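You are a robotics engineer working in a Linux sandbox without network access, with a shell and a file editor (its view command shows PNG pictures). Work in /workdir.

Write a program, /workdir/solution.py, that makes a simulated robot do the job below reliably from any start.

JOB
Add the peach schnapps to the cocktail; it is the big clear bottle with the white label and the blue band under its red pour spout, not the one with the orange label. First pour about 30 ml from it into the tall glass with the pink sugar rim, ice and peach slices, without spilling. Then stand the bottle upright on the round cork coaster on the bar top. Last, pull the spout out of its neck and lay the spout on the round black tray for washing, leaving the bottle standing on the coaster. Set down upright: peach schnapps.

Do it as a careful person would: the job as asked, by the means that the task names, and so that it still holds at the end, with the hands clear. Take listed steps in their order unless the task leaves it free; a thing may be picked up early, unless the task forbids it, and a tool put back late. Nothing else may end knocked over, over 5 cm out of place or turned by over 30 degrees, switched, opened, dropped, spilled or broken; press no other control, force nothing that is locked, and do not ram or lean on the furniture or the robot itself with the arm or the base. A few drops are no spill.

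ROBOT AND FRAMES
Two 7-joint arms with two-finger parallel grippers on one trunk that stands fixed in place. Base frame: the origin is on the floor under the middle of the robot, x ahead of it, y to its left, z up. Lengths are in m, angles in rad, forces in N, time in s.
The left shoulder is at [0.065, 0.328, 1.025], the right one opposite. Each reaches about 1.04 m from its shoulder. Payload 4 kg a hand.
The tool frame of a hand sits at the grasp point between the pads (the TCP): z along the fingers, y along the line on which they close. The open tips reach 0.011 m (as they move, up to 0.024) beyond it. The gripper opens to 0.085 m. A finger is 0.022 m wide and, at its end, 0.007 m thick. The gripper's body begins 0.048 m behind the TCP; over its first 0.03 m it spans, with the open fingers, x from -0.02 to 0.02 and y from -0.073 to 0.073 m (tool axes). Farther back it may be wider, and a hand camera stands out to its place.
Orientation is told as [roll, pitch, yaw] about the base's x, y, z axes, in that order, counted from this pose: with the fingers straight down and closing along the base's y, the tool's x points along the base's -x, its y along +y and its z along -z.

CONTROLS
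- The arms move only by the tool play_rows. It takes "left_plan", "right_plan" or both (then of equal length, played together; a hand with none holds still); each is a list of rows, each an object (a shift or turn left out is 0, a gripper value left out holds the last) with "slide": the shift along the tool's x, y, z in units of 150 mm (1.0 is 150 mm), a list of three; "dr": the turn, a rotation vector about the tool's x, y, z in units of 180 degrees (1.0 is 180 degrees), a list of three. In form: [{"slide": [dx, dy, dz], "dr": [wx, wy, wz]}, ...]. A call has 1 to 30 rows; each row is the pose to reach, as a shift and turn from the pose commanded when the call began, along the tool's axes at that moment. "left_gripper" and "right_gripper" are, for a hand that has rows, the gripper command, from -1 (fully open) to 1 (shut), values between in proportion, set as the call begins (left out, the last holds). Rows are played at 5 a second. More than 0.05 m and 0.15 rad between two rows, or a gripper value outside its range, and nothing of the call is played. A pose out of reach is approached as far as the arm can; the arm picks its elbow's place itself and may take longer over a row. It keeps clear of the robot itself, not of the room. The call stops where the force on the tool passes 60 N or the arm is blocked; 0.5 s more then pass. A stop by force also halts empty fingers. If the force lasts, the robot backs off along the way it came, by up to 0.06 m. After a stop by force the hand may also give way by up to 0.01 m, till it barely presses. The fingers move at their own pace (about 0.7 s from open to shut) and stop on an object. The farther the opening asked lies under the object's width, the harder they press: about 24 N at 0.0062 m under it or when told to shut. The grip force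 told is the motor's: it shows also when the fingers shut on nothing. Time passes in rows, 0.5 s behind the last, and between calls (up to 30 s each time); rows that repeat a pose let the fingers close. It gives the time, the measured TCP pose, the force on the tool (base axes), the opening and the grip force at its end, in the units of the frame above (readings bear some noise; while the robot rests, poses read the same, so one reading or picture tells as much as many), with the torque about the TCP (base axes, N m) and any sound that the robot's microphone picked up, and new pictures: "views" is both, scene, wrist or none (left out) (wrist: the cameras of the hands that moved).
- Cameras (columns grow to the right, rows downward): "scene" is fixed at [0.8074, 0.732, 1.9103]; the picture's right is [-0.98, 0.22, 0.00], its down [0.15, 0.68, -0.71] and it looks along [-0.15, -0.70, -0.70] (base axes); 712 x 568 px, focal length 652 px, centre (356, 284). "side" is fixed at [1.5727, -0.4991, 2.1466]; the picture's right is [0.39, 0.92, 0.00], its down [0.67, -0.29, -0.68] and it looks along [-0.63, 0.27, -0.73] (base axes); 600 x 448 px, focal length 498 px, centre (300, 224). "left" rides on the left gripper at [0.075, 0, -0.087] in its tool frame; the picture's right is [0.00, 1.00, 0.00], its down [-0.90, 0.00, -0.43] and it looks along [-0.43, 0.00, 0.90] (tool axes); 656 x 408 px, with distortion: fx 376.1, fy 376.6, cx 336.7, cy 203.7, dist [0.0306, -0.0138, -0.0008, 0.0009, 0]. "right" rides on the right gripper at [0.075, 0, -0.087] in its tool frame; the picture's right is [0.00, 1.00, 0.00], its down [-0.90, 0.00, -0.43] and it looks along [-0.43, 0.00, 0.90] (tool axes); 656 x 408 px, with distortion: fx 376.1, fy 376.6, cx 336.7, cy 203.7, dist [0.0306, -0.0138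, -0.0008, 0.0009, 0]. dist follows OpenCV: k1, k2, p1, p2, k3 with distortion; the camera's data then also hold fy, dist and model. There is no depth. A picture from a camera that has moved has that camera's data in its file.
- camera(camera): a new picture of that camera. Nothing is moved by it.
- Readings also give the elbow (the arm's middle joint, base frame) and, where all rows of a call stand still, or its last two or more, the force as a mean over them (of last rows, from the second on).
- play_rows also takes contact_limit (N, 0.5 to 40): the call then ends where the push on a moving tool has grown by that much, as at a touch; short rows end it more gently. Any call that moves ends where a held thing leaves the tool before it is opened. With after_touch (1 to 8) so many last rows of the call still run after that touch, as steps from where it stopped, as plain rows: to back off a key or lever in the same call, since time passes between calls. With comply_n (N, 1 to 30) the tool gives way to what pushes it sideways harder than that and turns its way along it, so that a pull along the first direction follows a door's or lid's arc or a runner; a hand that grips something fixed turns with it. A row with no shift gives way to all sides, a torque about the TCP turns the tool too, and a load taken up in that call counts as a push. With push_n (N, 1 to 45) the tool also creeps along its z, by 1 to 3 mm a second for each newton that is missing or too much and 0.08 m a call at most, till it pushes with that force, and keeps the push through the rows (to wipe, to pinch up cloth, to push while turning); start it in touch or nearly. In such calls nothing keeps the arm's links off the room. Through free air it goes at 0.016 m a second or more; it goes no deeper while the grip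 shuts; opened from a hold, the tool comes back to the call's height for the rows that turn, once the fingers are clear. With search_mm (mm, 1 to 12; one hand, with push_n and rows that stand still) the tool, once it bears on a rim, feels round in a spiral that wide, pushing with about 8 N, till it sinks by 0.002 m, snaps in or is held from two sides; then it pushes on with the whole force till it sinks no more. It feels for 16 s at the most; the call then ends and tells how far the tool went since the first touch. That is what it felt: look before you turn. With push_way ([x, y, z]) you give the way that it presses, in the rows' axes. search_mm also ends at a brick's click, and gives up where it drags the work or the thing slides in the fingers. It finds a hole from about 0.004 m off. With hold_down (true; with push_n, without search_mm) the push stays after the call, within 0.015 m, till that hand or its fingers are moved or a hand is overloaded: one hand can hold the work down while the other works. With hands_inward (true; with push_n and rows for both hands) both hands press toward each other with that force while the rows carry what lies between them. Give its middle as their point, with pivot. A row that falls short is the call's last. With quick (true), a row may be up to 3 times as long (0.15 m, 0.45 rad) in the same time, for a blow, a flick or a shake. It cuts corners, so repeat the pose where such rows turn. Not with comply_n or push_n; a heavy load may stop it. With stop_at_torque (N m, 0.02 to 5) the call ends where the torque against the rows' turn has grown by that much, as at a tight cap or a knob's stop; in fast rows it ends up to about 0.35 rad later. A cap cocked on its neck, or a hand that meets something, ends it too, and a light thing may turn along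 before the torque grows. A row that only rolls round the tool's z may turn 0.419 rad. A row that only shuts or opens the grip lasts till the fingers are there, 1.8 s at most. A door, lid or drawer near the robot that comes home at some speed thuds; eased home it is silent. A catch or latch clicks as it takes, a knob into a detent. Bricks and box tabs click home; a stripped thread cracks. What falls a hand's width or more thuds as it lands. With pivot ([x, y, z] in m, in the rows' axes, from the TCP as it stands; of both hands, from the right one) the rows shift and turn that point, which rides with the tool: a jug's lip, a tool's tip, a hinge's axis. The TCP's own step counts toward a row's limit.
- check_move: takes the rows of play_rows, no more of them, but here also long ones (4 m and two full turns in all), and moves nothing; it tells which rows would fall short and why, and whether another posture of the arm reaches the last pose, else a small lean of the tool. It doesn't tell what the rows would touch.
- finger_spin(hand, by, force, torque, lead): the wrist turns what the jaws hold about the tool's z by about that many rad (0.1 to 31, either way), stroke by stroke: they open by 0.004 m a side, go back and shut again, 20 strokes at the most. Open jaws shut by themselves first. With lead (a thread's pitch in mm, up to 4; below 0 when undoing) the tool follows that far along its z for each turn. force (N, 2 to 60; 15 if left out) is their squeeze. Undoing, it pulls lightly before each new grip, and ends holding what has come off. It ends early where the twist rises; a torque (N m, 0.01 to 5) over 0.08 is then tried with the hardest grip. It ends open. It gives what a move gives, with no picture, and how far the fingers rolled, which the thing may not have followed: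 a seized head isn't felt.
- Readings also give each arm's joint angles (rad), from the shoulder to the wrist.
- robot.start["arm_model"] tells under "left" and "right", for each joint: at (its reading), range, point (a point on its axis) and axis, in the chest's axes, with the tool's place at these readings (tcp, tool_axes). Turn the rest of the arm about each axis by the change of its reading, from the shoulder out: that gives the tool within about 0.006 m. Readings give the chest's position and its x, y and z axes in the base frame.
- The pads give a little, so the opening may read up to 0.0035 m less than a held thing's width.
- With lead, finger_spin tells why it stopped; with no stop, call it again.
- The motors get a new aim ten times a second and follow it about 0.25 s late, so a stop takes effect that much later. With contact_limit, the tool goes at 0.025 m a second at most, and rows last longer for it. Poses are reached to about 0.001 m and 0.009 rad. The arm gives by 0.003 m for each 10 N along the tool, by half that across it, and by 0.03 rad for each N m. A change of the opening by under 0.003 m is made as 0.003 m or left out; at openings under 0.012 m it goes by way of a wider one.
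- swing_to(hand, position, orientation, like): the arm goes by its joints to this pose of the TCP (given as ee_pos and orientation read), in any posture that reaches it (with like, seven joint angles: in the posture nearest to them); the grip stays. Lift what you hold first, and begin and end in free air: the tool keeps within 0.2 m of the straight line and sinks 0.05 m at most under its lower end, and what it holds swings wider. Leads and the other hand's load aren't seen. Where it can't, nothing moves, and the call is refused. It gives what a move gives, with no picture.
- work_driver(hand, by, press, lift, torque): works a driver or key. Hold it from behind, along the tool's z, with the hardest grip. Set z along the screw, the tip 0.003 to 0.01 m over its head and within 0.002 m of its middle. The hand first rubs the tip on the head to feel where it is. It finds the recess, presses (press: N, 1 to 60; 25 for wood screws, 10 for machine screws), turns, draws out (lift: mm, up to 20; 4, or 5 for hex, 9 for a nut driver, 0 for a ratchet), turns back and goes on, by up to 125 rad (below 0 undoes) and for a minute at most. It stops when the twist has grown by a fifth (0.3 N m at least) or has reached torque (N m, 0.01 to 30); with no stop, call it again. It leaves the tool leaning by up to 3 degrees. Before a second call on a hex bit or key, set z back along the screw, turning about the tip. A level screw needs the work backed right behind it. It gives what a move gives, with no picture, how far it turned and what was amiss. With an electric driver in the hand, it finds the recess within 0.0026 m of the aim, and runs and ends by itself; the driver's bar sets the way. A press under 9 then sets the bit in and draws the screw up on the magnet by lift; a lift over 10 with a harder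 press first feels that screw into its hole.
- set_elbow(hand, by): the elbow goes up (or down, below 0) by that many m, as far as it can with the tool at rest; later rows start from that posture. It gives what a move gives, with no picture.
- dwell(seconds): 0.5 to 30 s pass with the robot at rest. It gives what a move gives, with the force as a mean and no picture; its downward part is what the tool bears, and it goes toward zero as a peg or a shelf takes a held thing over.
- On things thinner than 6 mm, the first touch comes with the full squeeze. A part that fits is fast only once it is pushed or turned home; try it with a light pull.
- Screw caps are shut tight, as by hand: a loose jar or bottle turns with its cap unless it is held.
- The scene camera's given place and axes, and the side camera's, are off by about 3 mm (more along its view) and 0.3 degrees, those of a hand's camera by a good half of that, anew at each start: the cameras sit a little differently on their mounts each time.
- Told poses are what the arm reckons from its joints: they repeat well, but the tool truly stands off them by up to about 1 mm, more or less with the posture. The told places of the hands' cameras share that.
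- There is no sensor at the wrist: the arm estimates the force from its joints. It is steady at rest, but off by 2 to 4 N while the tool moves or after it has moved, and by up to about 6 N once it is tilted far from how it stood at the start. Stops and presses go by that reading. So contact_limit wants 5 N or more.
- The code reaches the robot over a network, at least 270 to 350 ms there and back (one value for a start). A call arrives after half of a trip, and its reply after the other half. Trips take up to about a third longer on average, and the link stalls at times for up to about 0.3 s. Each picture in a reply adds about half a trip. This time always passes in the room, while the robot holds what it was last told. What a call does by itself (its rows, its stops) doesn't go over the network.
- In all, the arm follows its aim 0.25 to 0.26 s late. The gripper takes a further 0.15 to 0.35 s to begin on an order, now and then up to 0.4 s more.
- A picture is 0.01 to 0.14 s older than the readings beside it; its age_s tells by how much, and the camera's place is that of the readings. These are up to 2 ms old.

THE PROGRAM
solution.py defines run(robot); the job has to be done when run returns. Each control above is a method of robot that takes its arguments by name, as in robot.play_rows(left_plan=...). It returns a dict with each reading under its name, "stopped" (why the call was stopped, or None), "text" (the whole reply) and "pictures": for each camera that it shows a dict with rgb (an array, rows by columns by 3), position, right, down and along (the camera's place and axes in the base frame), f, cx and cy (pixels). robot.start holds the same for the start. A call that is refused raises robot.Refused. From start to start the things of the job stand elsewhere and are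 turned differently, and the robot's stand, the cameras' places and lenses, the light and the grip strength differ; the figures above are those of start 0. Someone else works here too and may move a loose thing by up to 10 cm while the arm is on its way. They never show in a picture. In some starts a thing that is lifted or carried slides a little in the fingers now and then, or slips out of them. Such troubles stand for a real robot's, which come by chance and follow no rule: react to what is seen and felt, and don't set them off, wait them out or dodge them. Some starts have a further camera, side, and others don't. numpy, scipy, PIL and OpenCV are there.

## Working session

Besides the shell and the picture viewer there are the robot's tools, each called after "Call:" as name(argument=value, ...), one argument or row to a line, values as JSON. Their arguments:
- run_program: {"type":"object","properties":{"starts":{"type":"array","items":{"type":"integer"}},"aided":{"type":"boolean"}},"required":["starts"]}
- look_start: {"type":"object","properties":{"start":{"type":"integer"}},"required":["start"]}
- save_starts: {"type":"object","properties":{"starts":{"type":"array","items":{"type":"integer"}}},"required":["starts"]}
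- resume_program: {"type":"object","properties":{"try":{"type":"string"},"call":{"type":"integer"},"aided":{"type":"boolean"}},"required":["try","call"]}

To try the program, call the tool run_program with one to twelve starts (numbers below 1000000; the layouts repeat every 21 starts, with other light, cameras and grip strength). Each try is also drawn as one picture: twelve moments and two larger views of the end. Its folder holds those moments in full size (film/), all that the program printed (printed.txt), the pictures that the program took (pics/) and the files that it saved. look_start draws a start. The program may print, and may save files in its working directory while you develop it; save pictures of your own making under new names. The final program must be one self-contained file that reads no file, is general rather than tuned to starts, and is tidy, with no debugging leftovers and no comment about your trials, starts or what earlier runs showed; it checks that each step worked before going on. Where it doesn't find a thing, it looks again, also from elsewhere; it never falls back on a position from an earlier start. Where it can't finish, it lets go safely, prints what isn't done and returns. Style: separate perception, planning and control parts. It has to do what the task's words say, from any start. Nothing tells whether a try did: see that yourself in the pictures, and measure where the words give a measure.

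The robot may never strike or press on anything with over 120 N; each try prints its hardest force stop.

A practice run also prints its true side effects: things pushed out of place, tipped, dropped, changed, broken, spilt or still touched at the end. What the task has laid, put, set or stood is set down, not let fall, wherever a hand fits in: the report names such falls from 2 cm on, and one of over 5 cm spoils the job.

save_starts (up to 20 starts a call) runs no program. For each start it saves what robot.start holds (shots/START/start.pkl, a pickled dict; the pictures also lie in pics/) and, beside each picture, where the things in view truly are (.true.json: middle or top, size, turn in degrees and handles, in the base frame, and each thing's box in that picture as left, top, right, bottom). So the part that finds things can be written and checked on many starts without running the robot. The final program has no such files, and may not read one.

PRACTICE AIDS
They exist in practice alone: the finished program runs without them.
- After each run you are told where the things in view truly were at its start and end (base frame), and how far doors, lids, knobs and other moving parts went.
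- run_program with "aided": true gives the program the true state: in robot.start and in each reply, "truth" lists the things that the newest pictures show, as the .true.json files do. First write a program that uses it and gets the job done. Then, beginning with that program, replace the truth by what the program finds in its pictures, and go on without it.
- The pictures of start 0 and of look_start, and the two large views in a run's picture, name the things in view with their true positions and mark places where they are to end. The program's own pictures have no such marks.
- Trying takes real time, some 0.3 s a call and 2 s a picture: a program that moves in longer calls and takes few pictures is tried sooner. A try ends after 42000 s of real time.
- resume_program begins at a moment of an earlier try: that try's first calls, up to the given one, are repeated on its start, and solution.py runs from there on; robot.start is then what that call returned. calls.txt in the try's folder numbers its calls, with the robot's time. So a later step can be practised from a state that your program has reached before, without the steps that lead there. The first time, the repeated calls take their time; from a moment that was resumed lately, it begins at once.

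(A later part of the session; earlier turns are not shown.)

View /workdir/tmp/o.png

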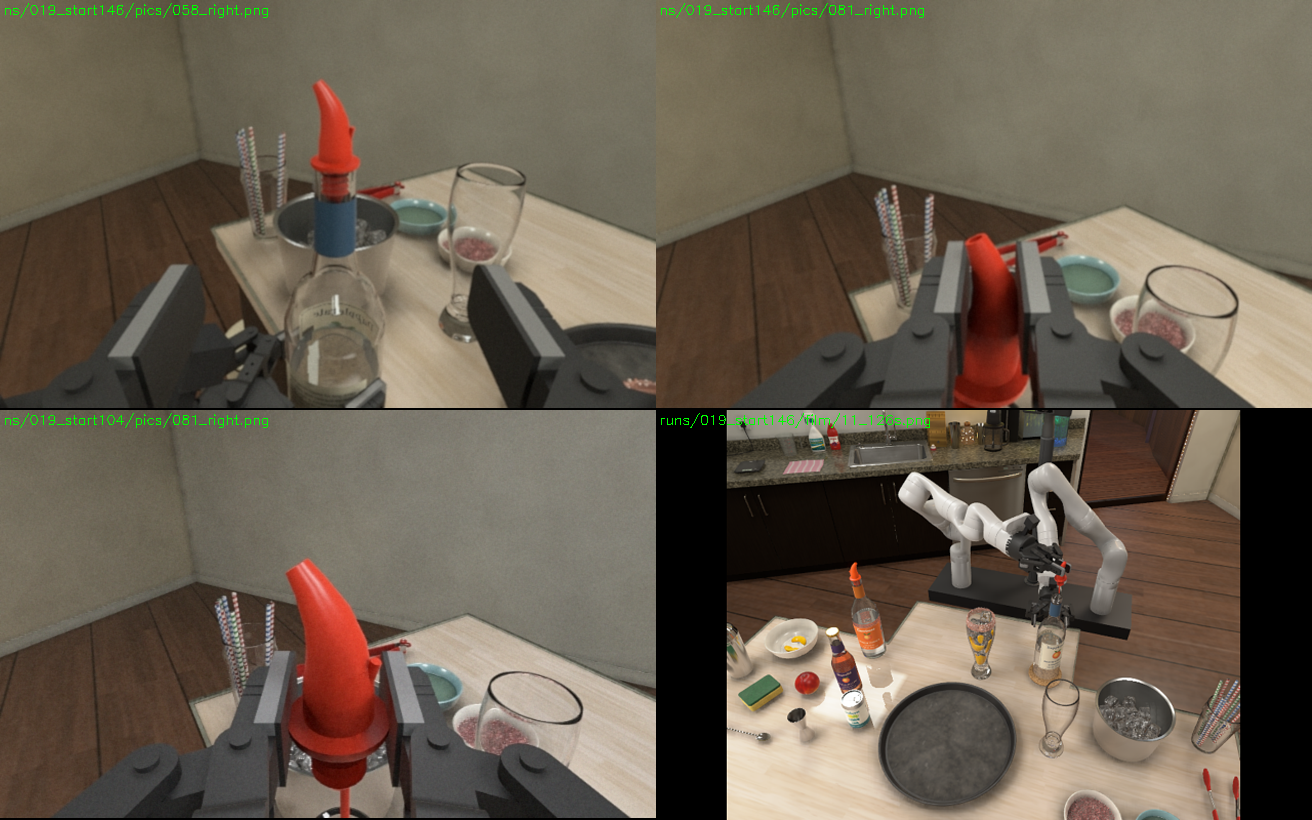

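```bash
cd /workdir && wc -l src/*.py && cat build.sh && cat src/0_head.py
```

```text
  128 src/0_head.py
  436 src/1_percept.py
  464 src/2_plan.py
  142 src/3_control.py
  513 src/4_job.py
 1683 total
cat src/[0-9]*.py > solution.py; for f in "$@"; do cat $f >> solution.py; done; python3 -m py_compile solution.py && wc -l solution.py
"""Pour 30 ml of peach schnapps, stand the bottle on the coaster, lay its spout on the tray.

The left hand turns, pours and holds the bottle; the right hand watches with its
camera, then pulls the spout.  Parts: geometry, perception, planning, control, job.
"""
import warnings
from dataclasses import dataclass
from functools import cached_property
from itertools import combinations

import cv2
import numpy as np
from scipy.spatial.transform import Rotation

# =============================================================================
# Geometry and the sizes of the things (m; heights count from a thing's foot)
# =============================================================================

UP = np.array([0.0, 0.0, 1.0])
TOOL_DOWN = np.diag([-1.0, 1.0, -1.0])          # tool axes at orientation [0, 0, 0]
CAMERA_IN_TOOL = np.array([0.075, 0.0, -0.087])
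CAMERA_DIP = 0.445                              # the hand camera looks this far under the tool's z

# The bottle's own frame: z along its axis, x the way that the spout bends.
BODY_RADIUS, INNER_RADIUS = 0.0383, 0.035
BAND_RADIUS, BAND_LOW, BAND_HIGH = 0.0138, 0.2335, 0.2725
COLLAR_RADIUS, COLLAR_LOW, COLLAR_HIGH = 0.015, 0.2915, 0.2955
NOZZLE = np.array([[0.0, 0.299, 0.0102], [0.0, 0.306, 0.0097], [0.0008, 0.316, 0.0085],
                   [0.0027, 0.324, 0.0070], [0.0060, 0.3315, 0.0053],
                   [0.0110, 0.3395, 0.0030]])   # x, z, radius
TIP = np.array([NOZZLE[-1, 0], 0.0, NOZZLE[-1, 1]])
RIM_RADIUS, RIM_LOW, RIM_HIGH = 0.0395, 0.205, 0.226
COASTER_RADIUS, COASTER_HEIGHT = 0.05, 0.006
TRAY_RADIUS, TRAY_HEIGHT, TRAY_FLOOR = 0.175, 0.024, 0.004


class Setback(Exception):
    """A step could not be done; the message says what was seen or felt."""


class Dropped(Setback):
    """What a hand held has left it."""


def unit(v):
    v = np.asarray(v, float)
    return v / np.maximum(np.linalg.norm(v, axis=-1, keepdims=True), 1e-9)


def wrap(angle):
    return (angle + np.pi) % (2 * np.pi) - np.pi


def heading(azimuth):
    """Level unit vector(s) at the azimuth."""
    return np.stack([np.cos(azimuth), np.sin(azimuth), 0.0 * azimuth], -1)


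def azimuth_of(v):
    return float(np.arctan2(v[1], v[0]))


def level_distance(a, b):
    return float(np.hypot(a[0] - b[0], a[1] - b[1]))


def turn(axis, angle):
    """Rotation matrix (or matrices) about a unit axis."""
    x, y, z = axis
    cross = np.array([[0, -z, y], [z, 0, -x], [-y, x, 0]])
    angle = np.asarray(angle)[..., None, None]
    return np.eye(3) + np.sin(angle) * cross + (1 - np.cos(angle)) * (cross @ cross)


def ramp(x, zero, one):
    return np.clip((x - zero) / (one - zero), 0.0, 1.0)


@dataclass(frozen=True)
class Pose:
    p: np.ndarray
    R: np.ndarray

    def __mul__(self, other):
        return Pose(self.place(other.p), self.R @ other.R)

    def place(self, points):
        return self.p + np.asarray(points, float) @ self.R.T

    def inverse(self):
        return Pose(-self.R.T @ self.p, self.R.T)

    def shifted(self, by):
        return Pose(self.p + by, self.R)

    def backed(self, by):
        """Drawn back along its own z."""
        return self.shifted(-by * self.R[:, 2])

    def turn_to(self, other):
        return Rotation.from_matrix(self.R.T @ other.R).as_rotvec()

    def path_to(self, other, step, step_turn):
        """Evenly spaced poses on the straight way to the other pose, which is the last."""
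        shift, spin = other.p - self.p, self.turn_to(other)
        n = int(np.ceil(max(np.linalg.norm(shift) / step, np.linalg.norm(spin) / step_turn, 1)))
        return [Pose(self.p + shift * k / n, self.R @ Rotation.from_rotvec(spin * k / n).as_matrix())
                for k in range(1, n + 1)]


def upright(foot, yaw=0.0):
    return Pose(np.asarray(foot, float), turn(UP, yaw))


def tool_pose(point, azimuth, pitch=0.0):
    """The tool at the point, camera on top, pointing at the azimuth and down by pitch."""
    z = heading(azimuth) * np.cos(pitch) - UP * np.sin(pitch)
    y = heading(azimuth - np.pi / 2)
    return Pose(np.asarray(point, float), np.c_[np.cross(y, z), y, z])


def looking_pose(eye, target):
    """The tool pose whose camera stands at eye and looks at the target."""
    way = unit(target - eye)
    pose = tool_pose(eye, azimuth_of(way), np.arcsin(-way[2]) - CAMERA_DIP)
    return pose.shifted(-pose.R @ CAMERA_IN_TOOL)
```

```bash
cd /workdir && cat src/4_job.py
```

```text
# =============================================================================
# The job
# =============================================================================

# Where each hand's camera first looks from and at, and the arm's posture there (elbow out).
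LOOKOUTS = {"left": ([0.40, 0.25, 1.52], [0.62, -0.12, 1.10], [-1.6, 0.55, -2.2, 1.43, -0.3, 1.05, 0.75]),
            "right": ([0.40, -0.38, 1.53], [0.64, -0.02, 1.10], [-1.7, 0.55, -2.0, 1.22, -0.45, 1.4, 0.9])}
ELBOW_HEIGHT = 1.3
MOST_SETBACKS, MOST_STEPS, MOST_POURS = 8, 12, 2
WATCH_AZIMUTH = {"left": np.radians(-35), "right": np.radians(55)}


class Job:
    def __init__(self, robot):
        self.link = Link(robot)
        self.left, self.right = Hand(self.link, "left"), Hand(self.link, "right")
        self.contents = Contents()
        self.bar = None             # height of the bar top
        self.bottle = None          # its pose where it last stood
        self.in_hand = None         # its pose in the left tool's frame while it is held
        self.other_bottle = None
        self.places = {}            # feet of the glass, the coaster and the tray
        self.pour = None            # the pour while the bottle is tipped
        self.poured, self.pours = 0.0, 0    # ml, and how often
        self.spout = "in bottle"    # then "in hand", "loose" or "on tray"
        self.spout_place = None

    # ----- looking -----------------------------------------------------------

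    def posts(self):
        """What stands in the way, the schnapps bottle apart."""
        posts = glass_posts(self.places[GLASS]) if GLASS in self.places else []
        return posts + (bottle_posts(self.other_bottle) if self.other_bottle is not None else [])

    def bottle_now(self):
        return self.left.pose * self.in_hand if self.in_hand else self.bottle

    def other_arm_posts(self, hand):
        other = self.right if hand is self.left else self.left
        return ball_posts(other.arm.balls(other.joints))

    def planner(self, hand, more_posts=(), alone=False):
        """A planner for the hand; alone: the other arm will make way."""
        load = placed_balls(self.in_hand, BOTTLE_BALLS) if hand is self.left and self.in_hand else NO_BALLS
        posts = self.posts() + ([] if alone else self.other_arm_posts(hand)) + list(more_posts)
        return Planner(hand.arm, hand.joints, posts, self.bar, load)

    def rise(self, hand):
        """Bring the hand to the travelling height; a part of it straight up where no way is free."""
        for _ in range(6):
            if hand.pose.p[2] > self.bar + TRAVEL_HEIGHT - 0.06:
                return
            planner = self.planner(hand, [axis_post(self.bottle_now().p)])
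            try:
                route = planner.route(ways_up(hand.pose, self.bar, hand.arm.shoulder))
            except Setback:
                route = [hand.pose.shifted(0.12 * UP)]
            if hand.travel(route, 0.035):
                break
        raise Setback(f"the {hand.side} hand does not rise")

    def enter(self, hand, ways, more_posts=()):
        """Bring the hand, in a fitting posture, to the beginning of the best way; gives that route."""
        self.rise(hand)
        hand.swing(*self.planner(hand, more_posts).entry(ways))
        route = self.planner(hand, more_posts).route(ways)
        hand.move(route[0])
        return route

    def watch(self, hand, target, swerve=0.0, distance=0.38, more_posts=()):
        """Bring the hand's camera to where it sees the target."""
        self.rise(hand)
        posts = bottle_posts(self.bottle_now().p) + list(more_posts)
        hiding = self.posts() + self.other_arm_posts(hand)
        ways = ways_to_watch(target, self.bar, WATCH_AZIMUTH[hand.side] + swerve, distance, hiding)
        try:
            route = self.planner(hand, posts).route(ways)
        except Setback:
            route = self.enter(hand, ways, posts)
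        hand.move(*route, step=0.045)

    def search(self, name, find, views, hand, around):
        """Find a thing in the views; failing that, with the fixed cameras, then from other sides."""
        found = find(views)
        if found is None:
            views = views + self.link.views(*self.link.fixed_cameras)
            found = find(views)
        for swerve in (-0.6, 0.4, 0.0):
            if found is None and hand is not None:
                self.watch(hand, around, swerve, 0.5)
                found = find(self.link.views(hand.side, *self.link.fixed_cameras))
        if found is None:
            raise Setback(f"the {name} is not to be seen")
        return found

    def refind(self, thing, views, hand):
        """Update the place of the glass, coaster or tray; gives how far it is from where it was."""
        before = self.places[thing]
        self.places[thing] = self.search(thing.name, lambda v: find_round(thing, v, self.bar, before),
                                         views, hand, before + 0.1 * UP)
        return level_distance(before, self.places[thing])

    def refind_bottle(self, views, track=track_bottle):
        """Update the pose of the standing bottle; gives how far it is from where it was."""
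        before = self.bottle
        track = track if self.spout == "in bottle" else track_band
        self.bottle = self.search("schnapps bottle", lambda v: track(v, before), views,
                                  self.right, before.place(0.25 * UP))
        return level_distance(before.p, self.bottle.p)

    def refind_in_hand(self, views):
        outline = bottle_outline if self.spout == "in bottle" else band_outline
        self.in_hand = self.search("held bottle", lambda v: fit_held_bottle(v, self.left.pose, self.in_hand, outline),
                                   views, self.right, self.bottle_now().place(0.25 * UP))

    def survey(self):
        """Raise both hands over the bar top and find everything."""
        for hand in (self.right, self.left):
            eye, target, posture = map(np.array, LOOKOUTS[hand.side])
            start = hand.pose
            raised = Pose(np.r_[start.p[:2], eye[2] - 0.1], turn((0, 1, 0), -0.8) @ start.R)
            hand.travel([start.shifted(0.13 * UP), raised], 0.045)
            hand.swing(looking_pose(eye, target), posture)
        views = self.link.views("left", "right", *self.link.fixed_cameras[:1])
        for shift in ([0, -0.25, 0], [0, 0.25, 0], [0.25, 0, 0], None):
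            self.bottle = find_bottle(views)
            if self.bottle or shift is None:
                break
            for hand in (self.right, self.left):
                eye, target, _ = map(np.array, LOOKOUTS[hand.side])
                hand.move(looking_pose(eye, target + shift))
            views = self.link.views("left", "right", *self.link.fixed_cameras)
        if self.bottle is None:
            raise Setback("the schnapps bottle is not to be seen")
        self.bar = self.bottle.p[2]
        self.other_bottle = find_other_bottle(views, self.bar)
        for thing in (GLASS, COASTER, TRAY):
            self.places[thing] = self.search(thing.name, lambda v: find_round(thing, v, self.bar), views,
                                             self.right, np.array([0.7, 0.0, self.bar]))

    # ----- taking the bottle ---------------------------------------------------

    def reach_neck(self):
        """Bring the open left hand about the bottle's neck, looking again on the way."""
        for _ in range(4):
            self.rise(self.left)
            self.watch(self.right, self.bottle.place(0.25 * UP))
            self.left.move(self.enter(self.left, ways_to_bottle(self.bottle.p, self.bar), [axis_post(self.bottle.p)])[1])
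            for gap in (0.05, 0.0, None):
                views = self.link.views("left", "right")
                glass = find_round(GLASS, views, self.bar, self.places[GLASS])
                glass_moved = glass is not None and level_distance(glass, self.places[GLASS]) > 0.02
                if glass_moved:
                    self.places[GLASS] = glass
                if self.refind_bottle(views) > 0.018 or glass_moved:
                    break
                if gap is None:
                    return
                self.left.move(neck_pose(self.bottle.p, self.left.azimuth).backed(gap), step=0.02, within=0.0015)
        raise Setback("the bottle is not where it was at each new look")

    def turn_bottle(self, any_yaw):
        """Turn the bottle by its neck till its spout points to the left of the hand."""
        for _ in range(10):
            begin, end = plan_stroke(self.planner(self.left), self.bottle, any_yaw)
            self.left.move(neck_pose(self.bottle.p, begin), step=0.02, within=0.001)
            if begin == end:
                return
            if not self.left.grasp(2 * BAND_RADIUS + 0.001):
                raise Setback("the fingers did not close on the bottle's neck")
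            self.left.move(neck_pose(self.bottle.p, end), step_turn=0.08)
            self.left.open()
            if self.refind_bottle(self.link.views("left", "right")) > 0.018:
                raise Setback("the bottle has left the open fingers")
        raise Setback("the bottle does not turn with the fingers")

    def about_bottle(self):
        """Whether the left hand's fingers stand to both sides of the bottle."""
        return level_distance(self.left.pose.p, self.bottle.p) < 0.02 and self.left.pose.p[2] < self.bottle.p[2] + TIP[2]

    def hold_bottle(self, any_yaw):
        """Take the standing bottle by its body, unless it is in the hand."""
        if self.in_hand:
            return
        if not self.about_bottle():
            self.reach_neck()
            self.left.keep_elbow_up(ELBOW_HEIGHT)
            self.turn_bottle(any_yaw)
        if self.left.touch(body_pose(self.bottle.p, self.left.azimuth), 10):
            raise Setback("the fingers met something on their way down the bottle")
        if not self.left.grasp(2 * BODY_RADIUS):
            raise Setback("the fingers did not close on the bottle's body")
        held = self.left.pose.inverse() * self.bottle
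        self.in_hand = Pose(held.p * [1, 0, 1], held.R)

    def lift_bottle(self):
        """Have the bottle upright at the carrying height; take it anew if it has slid far in the fingers."""
        for _ in range(4):
            if abs(self.in_hand.inverse().p[2] - BODY_GRIP) > 0.02:
                self.stand_here()
                self.hold_bottle(any_yaw=True)
            foot = np.r_[self.bottle_now().p[:2], self.bar + CARRY_HEIGHT]
            self.left.move(held_upright(foot, self.left.azimuth, self.in_hand), step=0.008)
            self.refind_in_hand(self.link.views("right"))
            if not self.hangs_low():
                return
        raise Setback("the bottle does not rise with the hand")

    def hangs_low(self):
        return self.bottle_now().p[2] < self.bar + CARRY_HEIGHT - 0.006

    def carry(self, route):
        """Carry the bottle along the route in short legs; tells whether it got there without slipping down."""
        for goal in route:
            for pose in self.left.pose.path_to(goal, 0.06, 0.3):
                load = self.left.load
                self.left.keep_elbow_up(ELBOW_HEIGHT)
                self.left.move(pose, step=0.02, step_turn=0.1, within=0.012)
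                if self.left.load < load - 4.5:
                    self.refind_in_hand(self.link.views("right"))
                    if self.hangs_low():
                        self.lift_bottle()
                        return False
        return True

    # ----- pouring -------------------------------------------------------------

    def glass_stays(self):
        """Look at the held bottle and the glass; tells whether the glass stands where it stood."""
        views = self.link.views("right")
        self.refind_in_hand(views)
        return self.refind(GLASS, views, self.right) < 0.02

    def aim(self):
        """Bring the spout over the glass, the bottle tipped to just short of pouring."""
        for _ in range(6):
            pour, route = plan_pour(self.planner(self.left, alone=True), self.left.pose, self.places[GLASS], self.in_hand)
            between = (pour.glass + self.bottle_now().p + pour.pose(0.0).p) / 3
            self.watch(self.right, np.r_[between[:2], self.bar + 0.24], 0.25, 0.42, pour.posts())
            if self.refind(GLASS, self.link.views("right"), self.right) > 0.02:
                continue
            if not self.carry(route) or not self.glass_stays():
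                continue
            if self.hangs_low():
                self.lift_bottle()
            self.pour = Pour(self.places[GLASS], pour.azimuth, self.in_hand)
            self.left.move(self.pour.pose(0.0), *self.pour.poses(0.0, READY_TILT))
            if self.glass_stays():
                self.pour = Pour(self.places[GLASS], pour.azimuth, self.in_hand)
                self.left.move(self.pour.pose(READY_TILT), within=0.002)
                return
            self.straighten()
        raise Setback("the glass or the held bottle is elsewhere at each new look")

    def straighten(self):
        """Bring a tipped bottle back upright along the way of the pour."""
        if self.pour:
            tilt = np.arccos(np.clip(self.bottle_now().R[2, 2], -1, 1))
            self.left.move(*Pour(self.pour.glass, self.pour.azimuth, self.in_hand).poses(tilt, 0.0))
            self.pour = None

    def calm_view(self):
        """The holding hand's view of the bottle once the liquid has come to rest."""
        self.link.call("dwell", seconds=1.0)
        return self.link.views("left")[0]

    def level_after(self, in_hand, label):
        """The level, or None; if it can be, read against the label as it was seen with the bottle so held."""
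        view = self.calm_view()
        return find_level(view, track_label(view, self.left.pose * in_hand, label) or self.bottle_now())

    def pour_dose(self):
        """Pour what is missing in one timed tilt, and see that the level has sunk."""
        self.hold_bottle(any_yaw=False)
        self.lift_bottle()
        view, in_hand = self.calm_view(), self.in_hand
        label = label_print(view, self.bottle_now())
        before = find_level(view, self.bottle_now()) or find_level(self.calm_view(), self.bottle_now())
        volume = self.contents.volume(before or MIDDLING_LEVEL)
        self.aim()
        earlier, self.poured, self.pours = self.poured, DOSE, self.pours + 1
        stopped = self.left.play([self.pour.pose(tilt) for tilt in self.contents.tilts_for(volume, DOSE - earlier)])
        self.straighten()
        self.refind_in_hand(self.link.views("right"))
        after = self.level_after(in_hand, label) or self.level_after(in_hand, label)
        if before is None or after is None:
            print("The level in the bottle could not be read; the dose is by time alone.")
            return
        sunk = max(volume - self.contents.volume(after), 0.0)
        print(f"The level has sunk by about {sunk:.0f} ml.")
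        if stopped or sunk < 0.4 * (DOSE - earlier):
            self.poured = earlier + sunk

    # ----- standing the bottle down ----------------------------------------------

    def stand_on(self, seat):
        """Lower the held bottle till it stands on the seat, and open the hand."""
        above = held_upright(seat + 0.012 * UP, self.left.azimuth, self.in_hand)
        self.left.move(above, step=0.01, within=0.0015)
        if not self.left.touch(above.shifted(-0.03 * UP), 6):
            raise Setback("the bottle did not meet what it should stand on")
        standing = self.bottle_now()
        self.bottle, self.in_hand = upright(np.r_[standing.p[:2], seat[2]], azimuth_of(standing.R[:, 0])), None
        self.left.open()
        self.refind_bottle(self.link.views("right"), track_band)

    def stand_here(self):
        """Stand the held bottle down where it is: wholly on the coaster, or clear of its edge."""
        coaster = self.places[COASTER]
        away = np.r_[self.bottle_now().p[:2], self.bar] - coaster
        if np.linalg.norm(away) < 0.013:
            self.stand_on(coaster + COASTER_HEIGHT * UP)
        else:
            self.stand_on(coaster + unit(away) * max(np.linalg.norm(away), COASTER_RADIUS + BODY_RADIUS + 0.006))

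    def stand_on_coaster(self):
        self.hold_bottle(any_yaw=True)
        if self.hangs_low():
            self.lift_bottle()
        for _ in range(6):
            foot = self.places[COASTER] + CARRY_HEIGHT * UP
            if not self.carry(self.planner(self.left).route(ways_to_coaster(self.left.pose, foot, self.in_hand))[:2]):
                continue
            self.watch(self.right, foot + 0.12 * UP, distance=0.5)
            views = self.link.views("right")
            self.refind_in_hand(views)
            if self.refind(COASTER, views, self.right) < 0.02:
                break
            if self.hangs_low():
                self.lift_bottle()
        else:
            raise Setback("the coaster or the held bottle is elsewhere at each new look")
        self.stand_on(self.places[COASTER] + COASTER_HEIGHT * UP)
        self.refind(COASTER, self.link.views("right"), self.right)
        if not self.on_coaster():
            raise Setback("the bottle does not stand on the middle of the coaster")

    def on_coaster(self):
        return self.in_hand is None and level_distance(self.bottle.p, self.places[COASTER]) < 0.013

    # ----- the spout -------------------------------------------------------------

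    def pull_spout(self):
        """The left hand holds the bottle on the coaster while the right hand draws the spout out."""
        self.hold_bottle(any_yaw=True)
        _, before, grip = self.enter(self.right, ways_to_spout(self.bottle, self.bar, self.right.arm.shoulder))
        self.right.move(before)
        views = self.link.views("right")
        if shows_band(views[0], self.bottle_now()) and not shows_spout(views[0], self.bottle_now()):
            self.spout, self.spout_place = "loose", self.bottle.p
            self.leave_bottle()
            return
        self.refind_in_hand(views)
        grip = grip.shifted(self.bottle_now().place(COLLAR_GRIP * UP) - self.bottle.place(COLLAR_GRIP * UP))
        self.right.move(before, grip, step=0.02, within=0.001)
        if not self.right.grasp(2 * COLLAR_RADIUS, 0.004):
            raise Setback("the fingers did not close on the spout's collar")
        hanging = self.right.pose.inverse() * self.bottle_now()
        self.right.travel([grip.shifted(0.04 * UP)], 0.003)
        if self.right.pose.p[2] < grip.p[2] + 0.03 or shows_band(self.link.views("right")[0], self.right.pose * hanging):
            self.right.touch(grip, 10)
            raise Setback("the spout did not come out")
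        self.spout = "in hand"
        self.right.move(grip.shifted(0.08 * UP), step=0.015)
        self.leave_bottle()

    def leave_bottle(self):
        """Let go of the standing bottle, and draw the hand back."""
        self.in_hand = None
        self.left.open()
        self.left.move(self.left.pose.backed(0.08), step=0.02)

    def lay_spout(self):
        standing = bottle_posts(self.bottle.p)
        for _ in range(4):
            tray = self.places[TRAY]
            top, above, down = self.enter(self.right, ways_to_tray(tray, self.right.arm.shoulder), standing)
            self.watch(self.left, tray, distance=0.7, more_posts=ball_posts(placed_balls(above, HAND_BALLS)))
            if self.refind(TRAY, self.link.views("left"), self.left) > 0.02:
                continue
            self.right.move(above, step=0.025)
            if self.refind(TRAY, self.link.views("left"), self.left) < 0.02:
                break
            self.right.move(top)
        else:
            raise Setback("the tray is not where it was at each new look")
        self.right.move(down.shifted(0.03 * UP), step=0.015)
        if not self.right.touch(down.shifted(-0.02 * UP), 5):
            raise Setback("the spout did not meet the tray")
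        self.spout, self.spout_place = "loose", self.right.pose.p
        self.right.open(0.06)
        self.right.move(above, step=0.015)
        self.right.move(top)

    def fetch_spout(self):
        """See where the loose spout has come to rest, and pick it up unless that is the tray or the bottle."""
        views = self.link.views("right", "left", *self.link.fixed_cameras)
        if sum(shows_spout(view, self.bottle) for view in views) > 1:
            self.spout = "in bottle"
            return
        near = np.r_[self.spout_place[:2], self.bar]
        lying = self.search("loose spout", lambda v: find_lying_spout(v, self.bar, near, 0.4), views, self.right, near)
        self.spout_place = lying.p
        ends = lying.place([[0.035, 0, 0], [-0.035, 0, 0]])
        if max(level_distance(end, self.places[TRAY]) for end in ends) < TRAY_RADIUS:
            self.spout = "on tray"
            return
        self.watch(self.left, lying.p, distance=0.7)
        ways = ways_to_lying_spout(lying, self.places[TRAY])
        top, above, down = self.enter(self.right, ways, bottle_posts(self.bottle.p))
        self.right.open(PICKING_OPENING)
        self.right.move(above)
        now = find_lying_spout(self.link.views("right", "left", *self.link.fixed_cameras), self.bar, lying.p, 0.1)
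        if now is not None and level_distance(now.p, lying.p) < 0.03:
            self.pick_spout(down.shifted((now.p - lying.p) * [1, 1, 0]))
        self.right.move(above, step=0.015)
        self.right.move(top)
        if self.spout != "in hand":
            raise Setback("the loose spout was not picked up")

    def pick_spout(self, down):
        self.right.move(down.shifted(0.03 * UP), step=0.015)
        if self.right.touch(down, 6):
            self.right.move(self.right.pose.backed(0.01), step=0.005)
        if self.right.grasp(0.025, 0.008):
            self.spout = "in hand"

    # ----- order of work, and what to do after a setback ---------------------------

    def undone(self):
        """The parts of the job that are still to do, in their order, each with its step."""
        parts = [("pouring the schnapps", self.pour_dose, self.poured > DOSE - 5),
                 ("standing the bottle on the coaster", self.stand_on_coaster, self.on_coaster()),
                 ("pulling the spout", self.pull_spout, self.spout != "in bottle"),
                 ("laying the spout on the tray", self.lay_spout if self.spout == "in hand" else self.fetch_spout,
                  self.spout == "on tray")]
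        return [(name, step) for name, step, done in parts if not done]

    def review(self):
        """With the hands clear, see where the bottle and the coaster stand now."""
        self.rise(self.left)
        self.watch(self.right, self.bottle.place(0.14 * UP), distance=0.5)
        views = self.link.views("right")
        self.refind_bottle(views)
        self.refind(COASTER, views, self.right)

    def work(self):
        """Do what is undone, till a last look finds nothing more or a step meets with a setback."""
        for _ in range(MOST_STEPS):
            if not self.undone():
                self.review()
            if not self.undone() or (self.pours >= MOST_POURS and self.undone()[0][1] == self.pour_dose):
                return
            self.undone()[0][1]()

    def recover(self):
        """Stand the bottle down, free the hands of all but a pulled spout, and raise them."""
        if self.spout == "in hand" and self.right.held_width is None:
            self.spout, self.spout_place = "loose", self.right.pose.p
        if self.spout != "in hand":
            self.right.open()
            self.rise(self.right)
        if self.in_hand and self.left.held_width:
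            self.straighten()
            if self.bottle_now().p[2] > self.bar + COASTER_HEIGHT + 0.004:
                self.stand_here()
        if self.in_hand:
            standing = self.bottle_now()
            self.bottle = upright(np.r_[standing.p[:2], self.bar], azimuth_of(standing.R[:, 0]))
        self.in_hand = self.pour = None
        self.left.open()
        if self.about_bottle():
            self.leave_bottle()
        self.rise(self.left)
        self.rise(self.right)

    def give_up(self):
        """Leave nothing in the hands: a pulled spout is laid down below the hand."""
        self.recover()
        if self.spout == "in hand":
            down = tool_pose(np.r_[self.right.pose.p[:2], self.bar], self.right.azimuth, 0.7)
            self.right.move(over(down, self.bar))
            self.right.touch(down, 5)
            self.right.open()
            self.rise(self.right)


def attempt(action):
    """Carry the action out; tells whether it went without a setback, and prints one."""
    try:
        action()
    except Setback as setback:
        print(f"Setback: {setback}.")
        return False
    return True


def run(robot):
    job = Job(robot)
    if not attempt(job.survey):
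        print("Not done: any of the job.")
        return
    for _ in range(MOST_SETBACKS):
        if attempt(job.work):
            break
        attempt(job.recover)
    if job.undone():
        attempt(job.give_up)
        print("Not done: " + "; ".join(name for name, _ in job.undone()) + ".")
    else:
        print("Done: the schnapps is poured, the bottle stands on the coaster, the spout lies on the tray.")
```

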